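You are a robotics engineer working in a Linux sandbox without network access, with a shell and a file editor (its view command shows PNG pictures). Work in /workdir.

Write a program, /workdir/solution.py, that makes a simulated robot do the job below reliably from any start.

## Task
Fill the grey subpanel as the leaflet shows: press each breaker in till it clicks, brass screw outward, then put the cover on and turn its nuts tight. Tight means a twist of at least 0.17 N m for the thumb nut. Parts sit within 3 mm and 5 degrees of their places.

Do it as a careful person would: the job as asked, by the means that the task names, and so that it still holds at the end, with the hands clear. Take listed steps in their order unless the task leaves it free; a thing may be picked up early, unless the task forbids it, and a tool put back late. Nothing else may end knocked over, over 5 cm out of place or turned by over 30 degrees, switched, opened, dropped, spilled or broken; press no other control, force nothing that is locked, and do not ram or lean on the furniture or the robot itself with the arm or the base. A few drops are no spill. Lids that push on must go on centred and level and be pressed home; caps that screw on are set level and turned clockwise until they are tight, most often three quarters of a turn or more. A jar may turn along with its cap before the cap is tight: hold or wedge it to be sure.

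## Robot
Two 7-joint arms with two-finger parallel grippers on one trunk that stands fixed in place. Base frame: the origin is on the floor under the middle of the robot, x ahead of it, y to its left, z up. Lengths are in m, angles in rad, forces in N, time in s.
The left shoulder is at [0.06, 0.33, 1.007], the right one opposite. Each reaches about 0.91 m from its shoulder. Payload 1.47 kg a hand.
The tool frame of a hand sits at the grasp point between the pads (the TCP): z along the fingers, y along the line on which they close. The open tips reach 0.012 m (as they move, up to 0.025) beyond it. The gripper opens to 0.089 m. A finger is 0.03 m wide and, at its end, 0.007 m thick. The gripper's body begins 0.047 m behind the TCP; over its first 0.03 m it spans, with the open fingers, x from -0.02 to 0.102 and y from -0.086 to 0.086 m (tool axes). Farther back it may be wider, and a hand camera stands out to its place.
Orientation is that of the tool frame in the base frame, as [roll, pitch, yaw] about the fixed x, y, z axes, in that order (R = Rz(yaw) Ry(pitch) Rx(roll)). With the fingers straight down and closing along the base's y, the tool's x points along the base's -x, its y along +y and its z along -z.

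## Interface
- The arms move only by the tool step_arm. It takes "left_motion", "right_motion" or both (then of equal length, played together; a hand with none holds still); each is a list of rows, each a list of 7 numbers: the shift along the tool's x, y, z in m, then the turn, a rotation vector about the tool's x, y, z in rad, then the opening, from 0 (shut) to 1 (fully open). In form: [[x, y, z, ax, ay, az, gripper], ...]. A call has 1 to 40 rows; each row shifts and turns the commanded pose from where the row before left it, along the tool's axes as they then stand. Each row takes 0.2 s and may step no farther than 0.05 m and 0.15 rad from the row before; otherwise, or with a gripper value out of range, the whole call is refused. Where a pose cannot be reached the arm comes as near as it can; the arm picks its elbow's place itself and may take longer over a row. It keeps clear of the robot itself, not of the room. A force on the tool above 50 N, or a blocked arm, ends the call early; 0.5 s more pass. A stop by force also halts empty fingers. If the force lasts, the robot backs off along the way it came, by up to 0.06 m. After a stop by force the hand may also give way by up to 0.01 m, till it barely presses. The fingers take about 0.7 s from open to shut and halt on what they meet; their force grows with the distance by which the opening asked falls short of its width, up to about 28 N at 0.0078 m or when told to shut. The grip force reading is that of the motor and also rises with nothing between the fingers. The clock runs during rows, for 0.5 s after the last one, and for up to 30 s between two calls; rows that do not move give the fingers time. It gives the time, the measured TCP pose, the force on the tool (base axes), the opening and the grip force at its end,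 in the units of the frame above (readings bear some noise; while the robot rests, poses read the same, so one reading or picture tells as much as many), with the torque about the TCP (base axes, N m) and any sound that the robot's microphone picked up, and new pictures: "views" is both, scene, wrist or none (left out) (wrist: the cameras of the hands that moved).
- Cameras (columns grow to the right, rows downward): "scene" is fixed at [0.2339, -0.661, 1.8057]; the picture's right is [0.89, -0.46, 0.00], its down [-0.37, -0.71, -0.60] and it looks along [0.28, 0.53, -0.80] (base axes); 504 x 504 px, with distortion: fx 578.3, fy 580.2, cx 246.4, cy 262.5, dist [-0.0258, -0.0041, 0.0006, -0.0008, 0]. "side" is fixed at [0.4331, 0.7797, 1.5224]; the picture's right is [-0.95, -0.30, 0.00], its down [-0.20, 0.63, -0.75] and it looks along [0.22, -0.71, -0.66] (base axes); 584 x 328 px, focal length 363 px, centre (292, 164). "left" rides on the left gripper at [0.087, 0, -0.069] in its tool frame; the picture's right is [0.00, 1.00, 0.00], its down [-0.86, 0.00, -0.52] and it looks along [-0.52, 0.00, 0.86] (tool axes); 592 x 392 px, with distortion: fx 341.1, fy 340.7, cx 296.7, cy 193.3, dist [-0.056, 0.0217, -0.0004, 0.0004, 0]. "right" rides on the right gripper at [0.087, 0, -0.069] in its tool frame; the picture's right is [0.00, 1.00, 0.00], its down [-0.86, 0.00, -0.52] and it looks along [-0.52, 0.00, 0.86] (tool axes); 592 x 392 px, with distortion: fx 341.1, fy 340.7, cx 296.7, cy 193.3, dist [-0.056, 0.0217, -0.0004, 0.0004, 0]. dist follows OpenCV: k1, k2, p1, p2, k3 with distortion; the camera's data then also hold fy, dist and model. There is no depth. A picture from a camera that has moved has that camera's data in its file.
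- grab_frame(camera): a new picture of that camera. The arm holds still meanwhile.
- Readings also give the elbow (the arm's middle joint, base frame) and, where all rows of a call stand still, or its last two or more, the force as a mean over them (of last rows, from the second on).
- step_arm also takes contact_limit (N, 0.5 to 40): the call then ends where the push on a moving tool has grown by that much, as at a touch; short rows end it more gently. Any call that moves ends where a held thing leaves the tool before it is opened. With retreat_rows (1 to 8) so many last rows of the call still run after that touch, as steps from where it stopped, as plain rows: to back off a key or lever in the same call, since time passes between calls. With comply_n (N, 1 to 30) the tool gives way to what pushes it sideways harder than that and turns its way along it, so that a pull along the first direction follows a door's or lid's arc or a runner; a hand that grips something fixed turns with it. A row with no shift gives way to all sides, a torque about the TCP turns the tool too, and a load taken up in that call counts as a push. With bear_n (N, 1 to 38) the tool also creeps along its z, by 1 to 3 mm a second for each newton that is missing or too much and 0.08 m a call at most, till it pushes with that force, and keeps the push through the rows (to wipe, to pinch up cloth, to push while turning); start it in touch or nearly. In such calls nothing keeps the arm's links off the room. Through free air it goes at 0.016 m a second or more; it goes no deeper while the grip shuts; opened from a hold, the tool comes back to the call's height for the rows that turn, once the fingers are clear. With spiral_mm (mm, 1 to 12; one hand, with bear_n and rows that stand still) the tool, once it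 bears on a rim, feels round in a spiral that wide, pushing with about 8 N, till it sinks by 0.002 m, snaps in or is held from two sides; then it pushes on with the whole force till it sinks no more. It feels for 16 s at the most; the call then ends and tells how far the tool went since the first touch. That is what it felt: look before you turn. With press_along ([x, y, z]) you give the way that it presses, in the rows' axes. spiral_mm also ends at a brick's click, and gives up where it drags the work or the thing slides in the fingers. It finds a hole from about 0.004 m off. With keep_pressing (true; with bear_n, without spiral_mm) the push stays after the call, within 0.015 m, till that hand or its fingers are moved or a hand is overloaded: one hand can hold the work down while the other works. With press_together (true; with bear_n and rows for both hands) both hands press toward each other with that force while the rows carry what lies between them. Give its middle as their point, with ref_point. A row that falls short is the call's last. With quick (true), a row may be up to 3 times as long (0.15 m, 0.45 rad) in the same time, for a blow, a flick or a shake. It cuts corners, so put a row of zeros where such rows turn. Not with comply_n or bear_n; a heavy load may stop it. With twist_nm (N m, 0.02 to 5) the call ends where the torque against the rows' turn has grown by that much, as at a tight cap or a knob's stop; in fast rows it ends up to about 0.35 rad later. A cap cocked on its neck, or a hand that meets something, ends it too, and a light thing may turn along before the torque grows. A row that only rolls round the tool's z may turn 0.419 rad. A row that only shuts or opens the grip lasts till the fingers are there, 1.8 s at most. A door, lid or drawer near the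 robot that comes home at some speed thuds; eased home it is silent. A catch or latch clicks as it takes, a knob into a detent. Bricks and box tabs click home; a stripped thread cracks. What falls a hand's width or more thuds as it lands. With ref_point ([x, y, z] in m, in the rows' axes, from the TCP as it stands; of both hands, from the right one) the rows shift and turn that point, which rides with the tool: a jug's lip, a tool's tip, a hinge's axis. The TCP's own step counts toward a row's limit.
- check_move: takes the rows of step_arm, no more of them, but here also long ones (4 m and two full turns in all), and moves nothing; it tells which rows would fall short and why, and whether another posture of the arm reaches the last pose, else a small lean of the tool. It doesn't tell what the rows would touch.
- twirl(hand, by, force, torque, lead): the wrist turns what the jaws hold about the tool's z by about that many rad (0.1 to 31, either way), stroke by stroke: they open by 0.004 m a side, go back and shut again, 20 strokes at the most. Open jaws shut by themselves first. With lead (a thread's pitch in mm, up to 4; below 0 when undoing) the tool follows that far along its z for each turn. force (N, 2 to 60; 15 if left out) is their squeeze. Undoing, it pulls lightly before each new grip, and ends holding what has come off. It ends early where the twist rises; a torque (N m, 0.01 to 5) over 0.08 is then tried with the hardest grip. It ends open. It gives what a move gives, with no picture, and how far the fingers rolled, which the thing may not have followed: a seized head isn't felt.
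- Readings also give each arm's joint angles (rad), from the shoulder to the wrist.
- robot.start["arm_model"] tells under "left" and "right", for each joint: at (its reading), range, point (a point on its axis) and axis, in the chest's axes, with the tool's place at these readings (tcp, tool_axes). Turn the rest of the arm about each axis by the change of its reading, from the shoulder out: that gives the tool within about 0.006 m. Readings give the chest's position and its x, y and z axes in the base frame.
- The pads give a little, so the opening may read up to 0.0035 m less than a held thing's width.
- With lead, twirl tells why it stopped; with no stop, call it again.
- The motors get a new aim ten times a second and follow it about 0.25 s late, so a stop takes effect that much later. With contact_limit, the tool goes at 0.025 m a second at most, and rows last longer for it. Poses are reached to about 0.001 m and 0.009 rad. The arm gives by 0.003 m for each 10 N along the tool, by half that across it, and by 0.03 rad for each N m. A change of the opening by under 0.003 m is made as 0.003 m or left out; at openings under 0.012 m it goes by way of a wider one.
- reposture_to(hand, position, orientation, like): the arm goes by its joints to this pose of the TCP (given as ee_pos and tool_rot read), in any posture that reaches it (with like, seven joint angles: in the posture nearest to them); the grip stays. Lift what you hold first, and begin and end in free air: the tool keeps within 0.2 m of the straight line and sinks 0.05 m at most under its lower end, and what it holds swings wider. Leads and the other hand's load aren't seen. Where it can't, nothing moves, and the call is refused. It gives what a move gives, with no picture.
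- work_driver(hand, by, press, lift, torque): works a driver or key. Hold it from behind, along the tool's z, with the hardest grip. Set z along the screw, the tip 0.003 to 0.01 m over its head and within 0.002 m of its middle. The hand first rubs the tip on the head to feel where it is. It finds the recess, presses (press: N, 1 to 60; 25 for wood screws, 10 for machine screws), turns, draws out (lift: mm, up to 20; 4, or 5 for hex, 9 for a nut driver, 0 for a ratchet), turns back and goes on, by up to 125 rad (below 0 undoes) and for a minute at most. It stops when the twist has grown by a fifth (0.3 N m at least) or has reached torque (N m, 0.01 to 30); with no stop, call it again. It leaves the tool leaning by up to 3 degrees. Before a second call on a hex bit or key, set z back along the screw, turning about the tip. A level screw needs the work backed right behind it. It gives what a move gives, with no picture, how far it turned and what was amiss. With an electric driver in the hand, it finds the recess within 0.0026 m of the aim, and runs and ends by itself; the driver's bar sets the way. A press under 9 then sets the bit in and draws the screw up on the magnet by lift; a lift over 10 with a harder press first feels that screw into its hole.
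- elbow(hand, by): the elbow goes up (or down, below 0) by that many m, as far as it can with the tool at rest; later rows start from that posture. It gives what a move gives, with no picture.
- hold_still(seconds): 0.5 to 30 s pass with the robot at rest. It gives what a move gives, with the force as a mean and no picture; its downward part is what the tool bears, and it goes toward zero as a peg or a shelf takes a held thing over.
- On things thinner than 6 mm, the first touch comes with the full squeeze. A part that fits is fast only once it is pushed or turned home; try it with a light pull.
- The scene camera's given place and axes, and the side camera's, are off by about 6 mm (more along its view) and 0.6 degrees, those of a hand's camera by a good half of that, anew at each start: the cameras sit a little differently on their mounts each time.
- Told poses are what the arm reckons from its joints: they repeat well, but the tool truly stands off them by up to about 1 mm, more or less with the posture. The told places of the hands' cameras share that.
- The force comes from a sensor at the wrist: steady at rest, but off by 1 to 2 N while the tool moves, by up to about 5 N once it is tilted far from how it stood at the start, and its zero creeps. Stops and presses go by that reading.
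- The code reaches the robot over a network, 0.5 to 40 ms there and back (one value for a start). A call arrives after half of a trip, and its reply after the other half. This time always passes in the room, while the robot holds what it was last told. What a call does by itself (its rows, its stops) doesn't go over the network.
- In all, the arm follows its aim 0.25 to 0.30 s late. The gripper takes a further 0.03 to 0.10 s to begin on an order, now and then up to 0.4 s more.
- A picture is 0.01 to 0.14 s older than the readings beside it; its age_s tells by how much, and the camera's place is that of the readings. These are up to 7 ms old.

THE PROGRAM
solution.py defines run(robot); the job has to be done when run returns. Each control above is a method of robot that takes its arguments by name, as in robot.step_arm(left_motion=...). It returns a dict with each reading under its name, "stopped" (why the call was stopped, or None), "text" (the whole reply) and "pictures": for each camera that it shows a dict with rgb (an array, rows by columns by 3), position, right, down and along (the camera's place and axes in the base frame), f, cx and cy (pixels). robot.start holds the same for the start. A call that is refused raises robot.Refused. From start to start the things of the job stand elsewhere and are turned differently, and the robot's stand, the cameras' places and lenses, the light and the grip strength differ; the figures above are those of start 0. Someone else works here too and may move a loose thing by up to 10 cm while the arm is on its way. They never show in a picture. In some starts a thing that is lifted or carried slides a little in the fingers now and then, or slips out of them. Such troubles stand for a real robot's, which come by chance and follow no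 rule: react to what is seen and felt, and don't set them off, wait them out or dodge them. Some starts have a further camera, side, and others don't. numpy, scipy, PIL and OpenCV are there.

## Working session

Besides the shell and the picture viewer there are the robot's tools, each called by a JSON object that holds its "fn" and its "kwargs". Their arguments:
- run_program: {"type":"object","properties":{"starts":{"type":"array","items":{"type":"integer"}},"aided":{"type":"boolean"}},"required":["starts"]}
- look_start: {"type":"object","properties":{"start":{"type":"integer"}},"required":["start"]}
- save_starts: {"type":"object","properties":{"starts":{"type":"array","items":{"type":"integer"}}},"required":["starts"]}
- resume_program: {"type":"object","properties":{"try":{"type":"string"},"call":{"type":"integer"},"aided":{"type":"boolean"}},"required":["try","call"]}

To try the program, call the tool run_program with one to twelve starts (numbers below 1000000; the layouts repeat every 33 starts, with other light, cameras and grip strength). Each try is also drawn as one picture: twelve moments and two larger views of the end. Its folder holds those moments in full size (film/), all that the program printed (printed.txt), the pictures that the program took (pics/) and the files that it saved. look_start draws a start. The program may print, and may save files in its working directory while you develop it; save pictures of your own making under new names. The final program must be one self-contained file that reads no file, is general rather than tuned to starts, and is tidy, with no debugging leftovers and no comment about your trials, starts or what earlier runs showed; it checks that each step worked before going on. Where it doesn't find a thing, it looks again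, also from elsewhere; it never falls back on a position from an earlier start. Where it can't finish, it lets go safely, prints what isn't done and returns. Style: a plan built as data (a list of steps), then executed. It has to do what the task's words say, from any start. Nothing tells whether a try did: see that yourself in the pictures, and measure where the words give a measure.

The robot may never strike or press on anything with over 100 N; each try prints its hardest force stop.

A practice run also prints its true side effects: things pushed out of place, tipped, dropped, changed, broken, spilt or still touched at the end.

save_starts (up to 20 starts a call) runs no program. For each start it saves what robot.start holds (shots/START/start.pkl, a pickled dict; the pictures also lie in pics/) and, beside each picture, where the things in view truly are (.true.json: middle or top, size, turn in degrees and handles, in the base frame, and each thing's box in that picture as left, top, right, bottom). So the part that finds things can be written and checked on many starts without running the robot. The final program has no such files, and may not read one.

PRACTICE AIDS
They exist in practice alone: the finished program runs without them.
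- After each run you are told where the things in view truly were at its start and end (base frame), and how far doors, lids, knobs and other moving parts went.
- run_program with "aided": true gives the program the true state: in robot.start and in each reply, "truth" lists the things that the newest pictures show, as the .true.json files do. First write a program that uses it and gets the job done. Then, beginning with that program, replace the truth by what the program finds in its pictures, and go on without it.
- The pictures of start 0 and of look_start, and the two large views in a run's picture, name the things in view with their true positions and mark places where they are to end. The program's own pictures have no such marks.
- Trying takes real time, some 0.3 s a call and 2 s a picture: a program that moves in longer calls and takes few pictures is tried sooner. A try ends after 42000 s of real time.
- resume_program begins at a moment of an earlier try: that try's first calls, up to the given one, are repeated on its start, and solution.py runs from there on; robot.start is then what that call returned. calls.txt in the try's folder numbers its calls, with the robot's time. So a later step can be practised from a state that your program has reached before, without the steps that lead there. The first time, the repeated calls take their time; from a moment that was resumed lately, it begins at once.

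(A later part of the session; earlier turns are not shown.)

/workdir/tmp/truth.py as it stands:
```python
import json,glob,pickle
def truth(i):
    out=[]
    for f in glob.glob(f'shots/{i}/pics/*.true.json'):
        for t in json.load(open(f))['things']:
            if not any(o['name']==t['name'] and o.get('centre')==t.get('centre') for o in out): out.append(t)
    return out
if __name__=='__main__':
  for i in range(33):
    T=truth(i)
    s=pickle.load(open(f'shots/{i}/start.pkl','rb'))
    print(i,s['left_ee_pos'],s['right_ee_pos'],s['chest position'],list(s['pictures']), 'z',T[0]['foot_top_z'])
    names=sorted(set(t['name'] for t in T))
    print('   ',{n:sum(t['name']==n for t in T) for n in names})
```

{"fn": "look_start", "kwargs": {"start": 1}}

```text
clock: 0.0
left_ee_pos: [0.3715, 0.1237, 1.1022]
left_tool_rot: [-3.141, 0.0, 3.141]
left_wrist_force: [0.0, 0.0, 0.0]
left_moment: [0.0, 0.0, 0.0]
left_grip_width: 0.0887
left_grasp_force: 0.0
left_joint angles: [0.934, -0.363, -0.278, 2.0, -0.098, 1.492, -2.459]
left_elbow: [0.038, 0.3839, 1.2992]
right_ee_pos: [0.3551, -0.6013, 1.0278]
right_tool_rot: [3.14, 0.0, -3.141]
right_wrist_force: [0.0, 0.0, 0.0]
right_moment: [0.0, 0.0, 0.0]
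right_grip_width: 0.0887
right_grasp_force: 0.1
right_joint angles: [-0.908, -0.264, 0.147, 2.136, 0.042, 1.269, 2.361]
right_elbow: [0.0502, -0.3049, 1.3029]
chest position: [0.0001, 0.0001, 1.0071]
chest axes: [[1.0, -0.0004, 0.0], [0.0004, 1.0, 0.0], [0.0, 0.0, 1.0]]
pictures: runs/003_start1/pics/000_scene.png, runs/003_start1/pics/000_right.png, runs/003_start1/pics/000_left.png, runs/003_start1/pics/000_side.png
```

View /workdir/runs/003_start1/pics/000_scene.png

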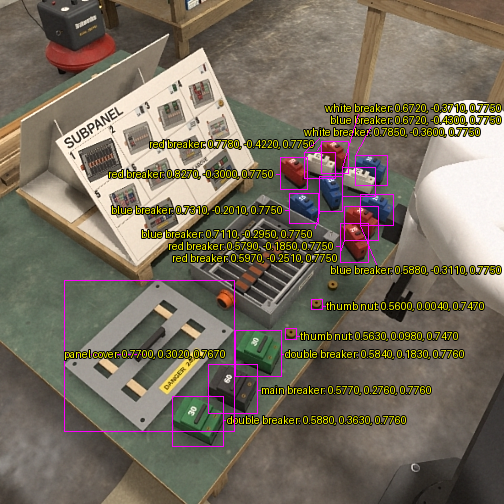

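```bash
cd /workdir; python3 - <<'E'
import sys; sys.path.insert(0,'/workdir/tmp')
from truth import truth
import numpy as np, cv2
# top view plots of all layouts
tiles=[]
col={'red breaker':(0,0,220),'blue breaker':(220,80,0),'white breaker':(200,200,200),'double breaker':(0,160,0),'main breaker':(60,60,60),'panel cover':(128,128,128),'thumb nut':(0,160,200)}
S=480
for i in range(33):
    im=np.full((230,480,3),255,np.uint8)
    def P(x,y): return (int((0.5-y)*S),int((0.95-x)*S))
    for t in truth(i):
        c=np.array(t['centre'][:2]); a=np.radians(t['yaw']); R=np.array([[np.cos(a),-np.sin(a)],[np.sin(a),np.cos(a)]])
        pts=[P(*(c+R@(np.array(s)*np.array(t['size'][:2])/2))) for s in [(1,1),(1,-1),(-1,-1),(-1,1)]]
        cv2.fillPoly(im,[np.array(pts)],col[t['name']])
    cv2.putText(im,str(i),(200,20),0,0.6,(0,0,0))
    cv2.rectangle(im,(0,0),(479,229),(0,0,0))
    tiles.append(im)
tiles+= [tiles[0]*0]*3
cv2.imwrite('tmp/a.png',np.vstack([np.hstack(tiles[r*4:r*4+4]) for r in range(9)]))
E
```

```text
(no output)
```

View /workdir/tmp/a.png

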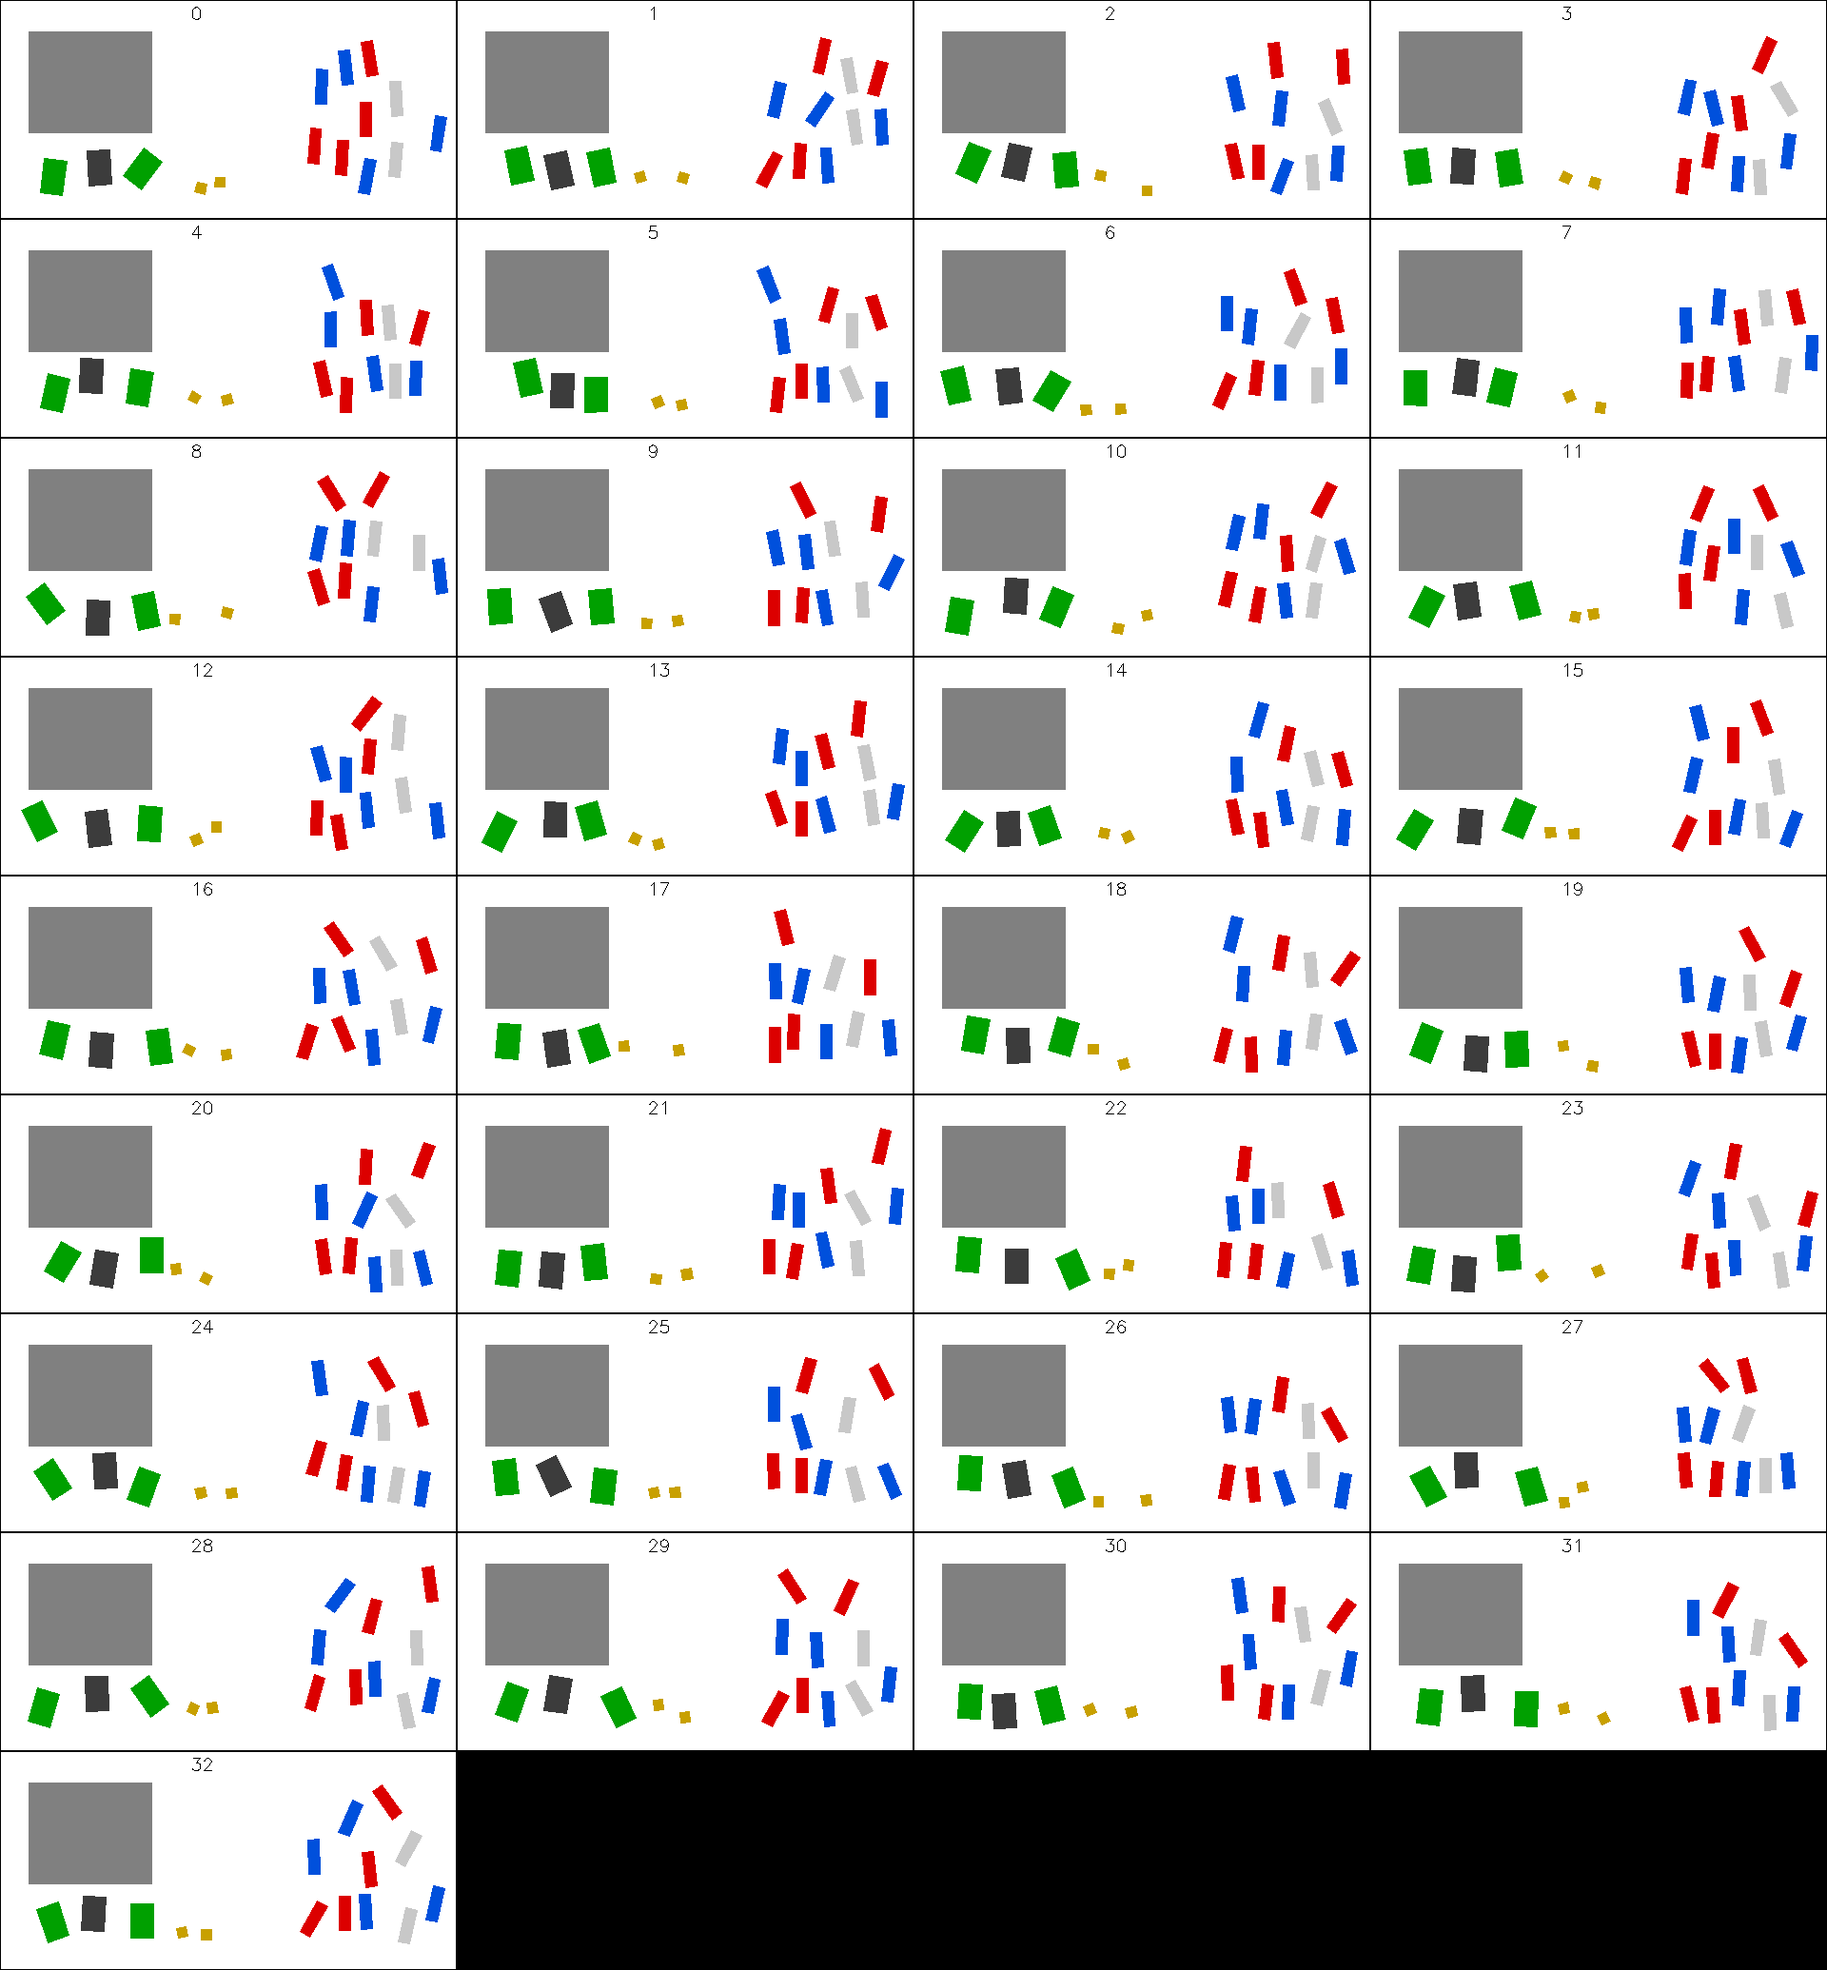

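```bash
cd /workdir; cat > tmp/cam.py <<'E'
import numpy as np, cv2, pickle
class Cam:
    def __init__(s,p):
        s.rgb=p.get('rgb'); s.pos=np.array(p['position'],float)
        s.R=np.array([p['right'],p['down'],p['along']],float)
        u,_,vt=np.linalg.svd(s.R); s.R=u@vt
        s.K=np.array([[p['f'],0,p['cx']],[0,p.get('fy',p['f']),p['cy']],[0,0,1.]])
        s.dist=np.array(p.get('dist',np.zeros(5)),float)
    def proj(s,P):
        P=np.asarray(P,float); q=(P-s.pos)@s.R.T
        x=q[...,0]/q[...,2]; y=q[...,1]/q[...,2]; r2=x*x+y*y
        k1,k2,p1,p2,k3=s.dist; g=1+r2*(k1+r2*(k2+r2*k3))
        xd=x*g+2*p1*x*y+p2*(r2+2*x*x); yd=y*g+p1*(r2+2*y*y)+2*p2*x*y
        return np.stack([s.K[0,0]*xd+s.K[0,2],s.K[1,1]*yd+s.K[1,2]],-1)
    def ray(s,uv):
        uv=np.asarray(uv,float).reshape(-1,1,2)
        n=cv2.undistortPoints(uv,s.K,s.dist).reshape(-1,2)
        return np.c_[n,np.ones(len(n))]@s.R
    def onz(s,uv,z):
        d=s.ray(uv); return s.pos+d*((z-s.pos[2])/d[:,2])[:,None]
def tri(cams,uvs):
    A=np.zeros((3,3)); b=np.zeros(3)
    for c,uv in zip(cams,uvs):
        d=c.ray(uv)[0]; d/=np.linalg.norm(d); M=np.eye(3)-np.outer(d,d); A+=M; b+=M@c.pos
    return np.linalg.solve(A,b)
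def start(i): return pickle.load(open(f'/workdir/shots/{i}/start.pkl','rb'))
def warp(c,o,ex,ey,w,h):
    g=np.array(o)+np.arange(w)[None,:,None]*np.array(ex)+np.arange(h)[:,None,None]*np.array(ey)
    uv=c.proj(g).astype(np.float32)
    return cv2.remap(c.rgb,uv[...,0],uv[...,1],cv2.INTER_CUBIC)
def save(name,rgb): cv2.imwrite(name,np.ascontiguousarray(rgb[...,::-1]))
E
cd tmp; python3 - <<'E'
from cam import *
c0=Cam(start(0)['pictures']['scene']); c1=Cam(start(1)['pictures']['scene'])
for n,a,b in [('TL',(978,115),(55,138)),('BL',(805,385),(148,267)),('BR',(1062,688),(250,168))]:
    print(n,tri([c0,c1],[np.array(a)/2.5,b]))
for a,b in [((602,558),(250,315)),((778,492),(198,258)),((918,678),(270,205)),((733,757),(330,238))]:
    print(tri([c0,c1],[np.array(a)/2.5,b]))
ims=[]
for i in range(12):
    c=Cam(start(i)['pictures']['scene'])
    ims.append(warp(c,(0.92,0.2,0.80),(0,-0.001,0),(-0.001,0,0),400,400))
save('a.png',np.vstack([np.hstack(ims[r*4:r*4+4]) for r in range(3)]))
E
```

```text
TL [1.04387291 0.20327258 1.08199031]
BL [0.8780059  0.19493593 0.8306028 ]
BR [ 0.89969915 -0.19981866  0.80639134]
[0.6380342  0.13605371 0.77716975]
[0.80623565 0.10547419 0.81078254]
[ 0.79316595 -0.13213062  0.80018483]
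[ 0.61706773 -0.12700911  0.80131951]
```

View /workdir/tmp/a.png

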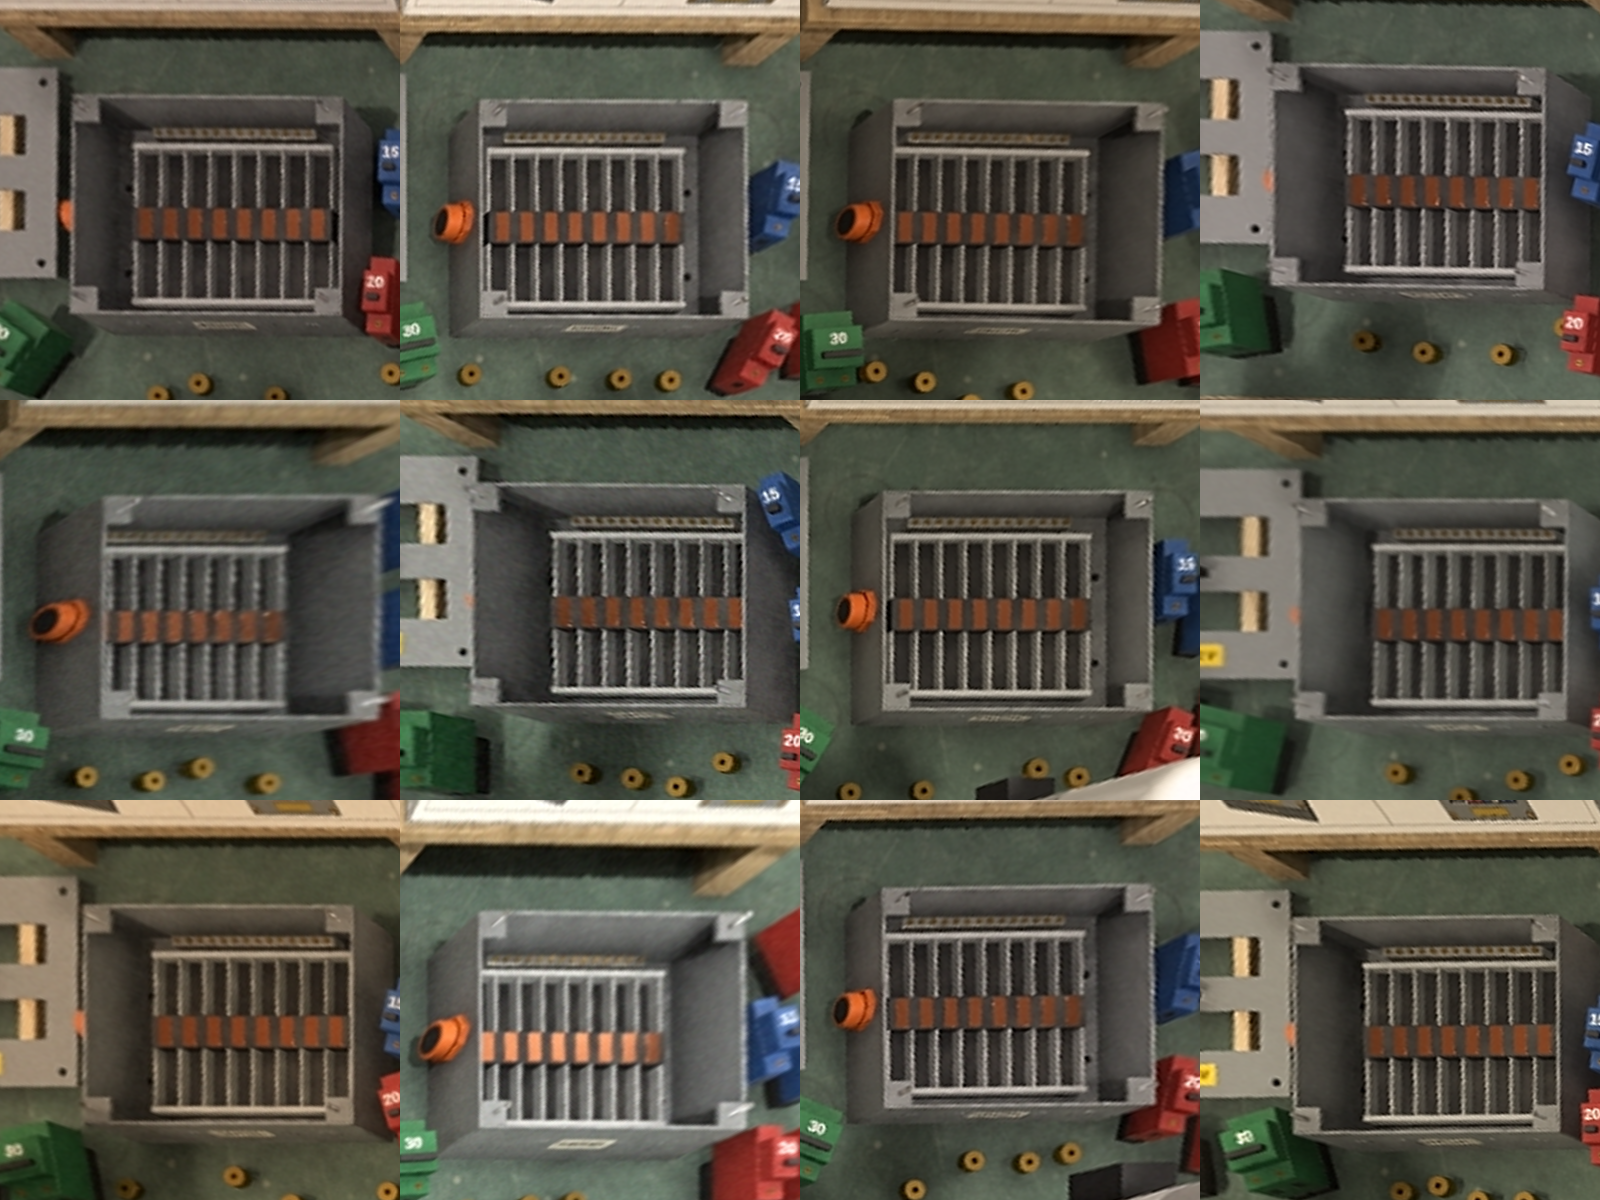

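```bash
cd /workdir; mkdir -p dev; cat > dev/base0.py <<'E'
import numpy as np, cv2, pickle, os, time
from scipy.spatial.transform import Rotation as Rot
np.set_printoptions(precision=4, suppress=True, linewidth=160)
DOWN=np.array([[-1.,0,0],[0,1,0],[0,0,-1]])
def Rz(a): return Rot.from_euler('z',a,degrees=True).as_matrix()
def Ry(a): return Rot.from_euler('y',a,degrees=True).as_matrix()
def Rx(a): return Rot.from_euler('x',a,degrees=True).as_matrix()
CAMP=np.array([0.087,0,-0.069])
class B:
    def __init__(s,robot):
        s.r=robot; s.last=dict(robot.start); s.g={'left':1.,'right':1.}; s.n=0; s.pics={}
    def upd(s,o):
        s.last.update(o); return o
    def pose(s,h):
        return np.array(s.last[h+'_ee_pos']),Rot.from_euler('xyz',s.last[h+'_tool_rot']).as_matrix()
    def rows(s,h,p,R,g=None,step=0.04,ang=0.13):
        p0,R0=s.pose(h); g=s.g[h] if g is None else g
        rv=Rot.from_matrix(R0.T@R).as_rotvec()
        n=int(max(1,np.ceil(np.linalg.norm(p-p0)/step),np.ceil(np.linalg.norm(rv)/ang)))
        out=[]; Rk=R0
        for k in range(n):
            out.append([*map(float,Rk.T@(p-p0)/n),*map(float,rv/n),g]); Rk=Rk@Rot.from_rotvec(rv/n).as_matrix()
        s.g[h]=g
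        return out
    def go(s,h,p,R,g=None,step=0.04,say=True,**kw):
        p=np.array(p,float); rows=s.rows(h,p,R,g,step)
        for k in range(0,len(rows),40):
            o=s.upd(s.r.step_arm(**{h+'_motion':rows[k:k+40]},**kw))
        p1,R1=s.pose(h)
        if say: print('go',h,p,'err',(p1-p)*1000,np.degrees(Rot.from_matrix(R1@R.T).as_rotvec()),'F',o[h+'_wrist_force'],'w',o[h+'_grip_width'],o[h+'_grasp_force'],o['stopped'],'q',o[h+'_joint angles'])
        return o
    def pic(s,cam,name):
        o=s.r.grab_frame(camera=cam); p=o['pictures'][cam]
        s.pics[name]=dict(p); 
        if cam in('left','right'): s.pics[name]['tool']=s.pose(cam)
        pickle.dump(s.pics[name],open(name+'.pkl','wb'))
        return o
    def look(s,h,campos,R,name):
        s.go(h,np.array(campos)-R@CAMP,R); return s.pic(h,name)
E
cat > dev/e1.py <<'E'
def run(robot):
    b=B(robot)
    print(os.getcwd(), os.listdir('.'), os.path.exists('/workdir/dev'))
    print(dir(robot))
    R=Ry(-30)@DOWN
    o=b.look('left',(0.66,0.05,1.14),R,'leaf_all')
    print({k:v for k,v in o.items() if k!='pictures'})
    R=Ry(-40)@DOWN
    b.look('left',(0.75,0.10,1.11),R,'leaf_tl')
    b.look('left',(0.73,0.10,1.02),R,'leaf_bl')
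    b.go('left',(0.45,0.35,1.05),DOWN)
    b.go('right',(0.5,-0.3,1.05),DOWN)
    b.look('right',(0.75,-0.10,1.11),R,'leaf_tr')
    b.look('right',(0.73,-0.10,1.02),R,'leaf_br')
    b.look('right',(0.72,-0.08,0.97),Ry(-30)@DOWN,'leaf_fa')
    b.look('right',(0.56,-0.0,1.0),DOWN,'panel1')
    b.look('right',(0.58,-0.04,0.93),Ry(-5)@DOWN,'panel2')
    b.look('right',(0.58,-0.04,1.0),DOWN,'panel3')
    b.look('right',(0.50,-0.25,0.93),DOWN,'brk1')
    b.look('right',(0.55,-0.3,1.05),DOWN,'brk2')
    b.look('left',(0.50,0.25,0.93),DOWN,'brk3')
    b.look('left',(0.60,0.3,1.0),DOWN,'cov1')
E
cat dev/base0.py dev/e1.py > solution.py
```

```text
(no output)
```

{"fn": "run_program", "kwargs": {"starts": [0]}}

```text
start 0: the program ran to its end; ended at 29 s after 28 calls; force stops 0; side effects: none; picture: runs/004_start0/film.png
truly, at the start (base frame, m): main breaker middle [0.583, 0.282, 0.776], turned -87.0 degrees; red breaker middle [0.689, -0.301, 0.775], turned -90.0 degrees; red breaker middle [0.822, -0.309, 0.775], turned -81.0 degrees; blue breaker middle [0.76, -0.204, 0.775], turned -92.0 degrees; white breaker middle [0.734, -0.368, 0.775], turned -87.0 degrees; blue breaker middle [0.802, -0.257, 0.775], turned -83.0 degrees; blue breaker middle [0.563, -0.304, 0.775], turned -101.0 degrees; blue breaker middle [0.657, -0.46, 0.775], turned -99.0 degrees; red breaker middle [0.63, -0.189, 0.775], turned -94.0 degrees; double breaker middle [0.58, 0.187, 0.776], turned -127.0 degrees; white breaker middle [0.6, -0.366, 0.775], turned -95.0 degrees; red breaker middle [0.605, -0.249, 0.775], turned -92.0 degrees; double breaker middle [0.563, 0.383, 0.776], turned -97.0 degrees; panel cover middle [0.77, 0.302, 0.767], turned -90.0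 degrees; thumb nut middle [0.538, 0.06, 0.747], turned -102.0 degrees; thumb nut middle [0.551, 0.018, 0.747], turned -91.0 degrees
truly, at the end (base frame, m): main breaker middle [0.583, 0.282, 0.776], turned -87.0 degrees; red breaker middle [0.689, -0.301, 0.775], turned -90.0 degrees; red breaker middle [0.822, -0.309, 0.775], turned -81.0 degrees; blue breaker middle [0.76, -0.204, 0.775], turned -92.0 degrees; white breaker middle [0.734, -0.368, 0.775], turned -87.0 degrees; blue breaker middle [0.802, -0.257, 0.775], turned -83.0 degrees; blue breaker middle [0.563, -0.304, 0.775], turned -101.0 degrees; blue breaker middle [0.657, -0.46, 0.775], turned -99.0 degrees; red breaker middle [0.63, -0.189, 0.775], turned -94.0 degrees; double breaker middle [0.58, 0.187, 0.776], turned -127.0 degrees; white breaker middle [0.6, -0.366, 0.775], turned -95.0 degrees; red breaker middle [0.605, -0.249, 0.775], turned -92.0 degrees; double breaker middle [0.563, 0.383, 0.776], turned -97.0 degrees; panel cover middle [0.77, 0.302, 0.767], turned -90.0 degrees; thumb nut middle [0.538, 0.06, 0.747], turned -102.0 degrees; thumb nut middle [0.551, 0.018, 0.747], turned -91.0 degrees
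7, 1.368, -2.787]
{'stopped': None, 'text': 'taken', 'taken': ''}
go left [0.861  0.1    1.1131] err [-87.3982 -42.       8.8345] [-0.1844  9.1745  0.086 ] F [-0.5, -0.2, 0.4] w 0.0888 0.0 None q [0.534, 0.932, -0.463, 0.431, 0.201, 1.307, -2.796]
go left [0.841  0.1    1.0231] err [-0.2982  0.1    -0.3655] [ 0.2455  0.0069 -0.1145] F [-0.3, -0.1, 0.7] w 0.0888 0.1 None q [0.524, 0.857, -0.374, 0.962, 0.07, 0.691, -2.813]
go left [0.45 0.35 1.05] err [-0.5  0.  -0.4] [-0.2058  0.1148 -0.091 ] F [-0.3, 0.3, 0.4] w 0.0888 0.2 None q [0.52, -0.346, -0.485, 2.107, -0.159, 1.346, -3.049]
go right [ 0.5  -0.3   1.05] err [ 0.8 -0.4 -0.1] [ 0.034   0.0573 -0.0913] F [0.5, 0.1, 0.1] w 0.0888 0.0 None q [-0.939, -0.22, 0.911, 1.939, 0.176, 1.344, 3.063]
go right [ 0.861  -0.1     1.1131] err [-56.6982 -29.6     -9.8655] [-0.0898  6.0234  0.2652] F [0.9, 0.2, 1.7] w 0.0888 0.1 None q [-2.365, -1.23, 1.293, 0.798, 1.555, 1.41, 3.061]
go right [ 0.841  -0.1     1.0231] err [-7.0982 -6.2    14.6345] [0.157  1.0392 0.3367] F [0.7, 0.6, 2.3] w 0.0888 0.1 None q [-2.297, -1.333, 1.414, 0.89, 1.538, 1.162, 3.054]
go right [ 0.8298 -0.08    0.9537] err [  1.8558 -19.6     74.4558] [-0.0483 -8.2738  0.3258] F [0.5, 0.5, 1.9] w 0.0888 0.1 None q [-2.288, -1.344, 1.417, 0.892, 1.534, 1.162, 3.065]
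go right [ 0.647 -0.     0.931] err [169.3 -91.5  88.8] [  0.2537 -35.0643   0.7092] F [0.5, 0.3, 1.8] w 0.0888 0.0 None q [-2.264, -1.384, 1.325, 0.923, 1.614, 1.267, 3.06]
go right [ 0.6727 -0.04    0.8688] err [ 28.6173 -11.5     31.6549] [ 0.0044 -6.4019  0.4885] F [0.2, 0.1, 0.4] w 0.0888 0.0 None q [-2.054, -1.473, 1.353, 1.157, 1.585, 1.611, 3.054]
go right [ 0.667 -0.04   0.931] err [ 32.8 -11.  -29.3] [  0.2411 -10.8855   0.3961] F [0.0, 0.1, 0.3] w 0.0888 0.0 None q [-2.058, -1.468, 1.356, 1.15, 1.583, 1.62, 3.058]
go right [ 0.587 -0.25   0.861] err [-0.4  0.4 -0.4] [-0.0913 -0.0001  0.0913] F [0.1, 0.2, -0.4] w 0.0888 0.0 None q [-1.913, -1.496, 1.372, 1.827, 1.445, 1.74, 2.522]
go right [ 0.637 -0.3    0.981] err [0.6 0.3 0.3] [-0.2059  0.1144  0.0915] F [0.1, 0.4, -0.2] w 0.0888 0.0 None q [-2.222, -1.286, 1.283, 1.431, 1.312, 1.885, 2.546]
go left [0.587 0.25  0.861] err [ 0.8 -0.1  0. ] [-0.0341  0.1719  0.0913] F [0.7, 0.0, -0.2] w 0.0888 0.0 None q [2.224, -0.887, -1.792, 1.862, -0.935, 1.222, -2.393]
go left [0.687 0.3   0.931] err [-0.6  0.7  0.2] [-0.0914  0.057   0.3205] F [0.4, 0.0, 0.5] w 0.0888 0.0 None q [2.468, -0.969, -1.878, 1.295, -0.908, 1.485, -2.642]
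```

```bash
cd /workdir; ls runs/004_start0 runs/004_start0/pics; head -c 1500 runs/004_start0/printed.txt; head -20 runs/004_start0/calls.txt; cd tmp; python3 - <<'E'
from cam import *
d='/workdir/runs/004_start0/'
import glob
def L(n):
    return pickle.load(open(glob.glob(d+'**/'+n+'.pkl',recursive=True)[0],'rb'))
ims=[cv2.resize(L(n)['rgb'][::-1,::-1],None,fx=1.6,fy=1.6,interpolation=cv2.INTER_CUBIC) for n in ['leaf_all','leaf_tl','leaf_bl','leaf_tr','leaf_br','leaf_fa']]
save('a.png',np.vstack([np.hstack(ims[r*2:r*2+2]) for r in range(3)]))
ims=[cv2.resize(L(n)['rgb'][::-1,::-1],None,fx=1.6,fy=1.6,interpolation=cv2.INTER_CUBIC) for n in ['panel2','panel3','brk1','brk2','brk3','cov1']]
save('b.png',np.vstack([np.hstack(ims[r*2:r*2+2]) for r in range(3)]))
E
```

```text
runs/004_start0:
brk1.pkl
brk2.pkl
brk3.pkl
calls.txt
cov1.pkl
film
film.png
leaf_all.pkl
leaf_bl.pkl
leaf_br.pkl
leaf_fa.pkl
leaf_tl.pkl
leaf_tr.pkl
panel1.pkl
panel2.pkl
panel3.pkl
pics
printed.txt
solution.py

runs/004_start0/pics:
000_left.json
000_left.png
000_right.json
000_right.png
000_scene.json
000_scene.png
000_side.json
000_side.png
002_left.json
002_left.png
004_left.json
004_left.png
007_left.json
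007_left.png
012_right.json
012_right.png
014_right.json
014_right.png
017_right.json
017_right.png
019_right.json
019_right.png
021_right.json
021_right.png
023_right.json
023_right.png
026_right.json
026_right.png
028_right.json
028_right.png
030_left.json
030_left.png
033_left.json
033_left.png
/workdir/runs/004_start0 ['.link', 'solution.py', 'printed.txt', 'pics'] True
['Refused', '__class__', '__delattr__', '__dict__', '__dir__', '__doc__', '__eq__', '__firstlineno__', '__format__', '__ge__', '__getattr__', '__getattribute__', '__getstate__', '__gt__', '__hash__', '__init__', '__init_subclass__', '__le__', '__lt__', '__module__', '__ne__', '__new__', '__reduce__', '__reduce_ex__', '__repr__', '__setattr__', '__sizeof__', '__static_attributes__', '__str__', '__subclasshook__', '__weakref__', '_answer', '_n', 'start']
go left [0.7698 0.05   1.1237] err [-5.4442  2.8    -1.0442] [-0.0799  0.3779  0.1605] F [-0.2, 0.1, -0.3] w 0.0888 0.0 None q [0.532, 0.956, -0.482, 0.367, 0.227, 1.368, -2.787]
{'stopped': None, 'text': 'taken', 'taken': ''}
go left [0.861  0.1    1.1131] err [-87.3982 -42.       8.8345] [-0.1844  9.1745  0.086 ] F [-0.5, -0.2, 0.4] w 0.0888 0.0 None q [0.534, 0.932, -0.463, 0.431, 0.201, 1.307, -2.796]
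go left [0.841  0.1    1.0231] err [-0.2982  0.1    -0.3655] [ 0.2455  0.0069 -0.1145] F [-0.3, -0.1, 0.7] w 0.0888 0.1 None q [0.524, 0.857, -0.374, 0.962, 0.07, 0.691, -2.813]
go left [0.45 0.35 1.05] err [-0.5  0.  -0.4] [-0.2058  0.1148 -0.091 ] F [-0.3, 0.3, 0.4] w 0.0888 0.2 None q [0.52, -0.346, -0.485, 2.107, -0.159, 1.346, -3.049]
go right [ 0.5  -0.3   1.05] err [ 0.8 -0.4 -0.1] [ 0.034   0.0573 -0.0913] F [0.5, 0.1, 0.1] w 0.0888 0.0 None q [-0.939, -0.22, 0.911, 1.939, 0.176, 1.344, 3.063]
go right [ 0.861  -0.1     1.1131] err [-56.6982 1 3.0 s step_arm
2 3.0 s grab_frame
3 3.8 s step_arm
4 3.8 s grab_frame
5 5.2 s step_arm
6 5.2 s grab_frame
7 8.3 s step_arm
8 10.9 s step_arm
9 13.8 s step_arm
10 13.8 s grab_frame
11 15.7 s step_arm
12 15.7 s grab_frame
13 17.2 s step_arm
14 17.2 s grab_frame
15 18.7 s step_arm
16 18.7 s grab_frame
17 20.3 s step_arm
18 20.3 s grab_frame
19 21.8 s step_arm
20 21.8 s grab_frame
```

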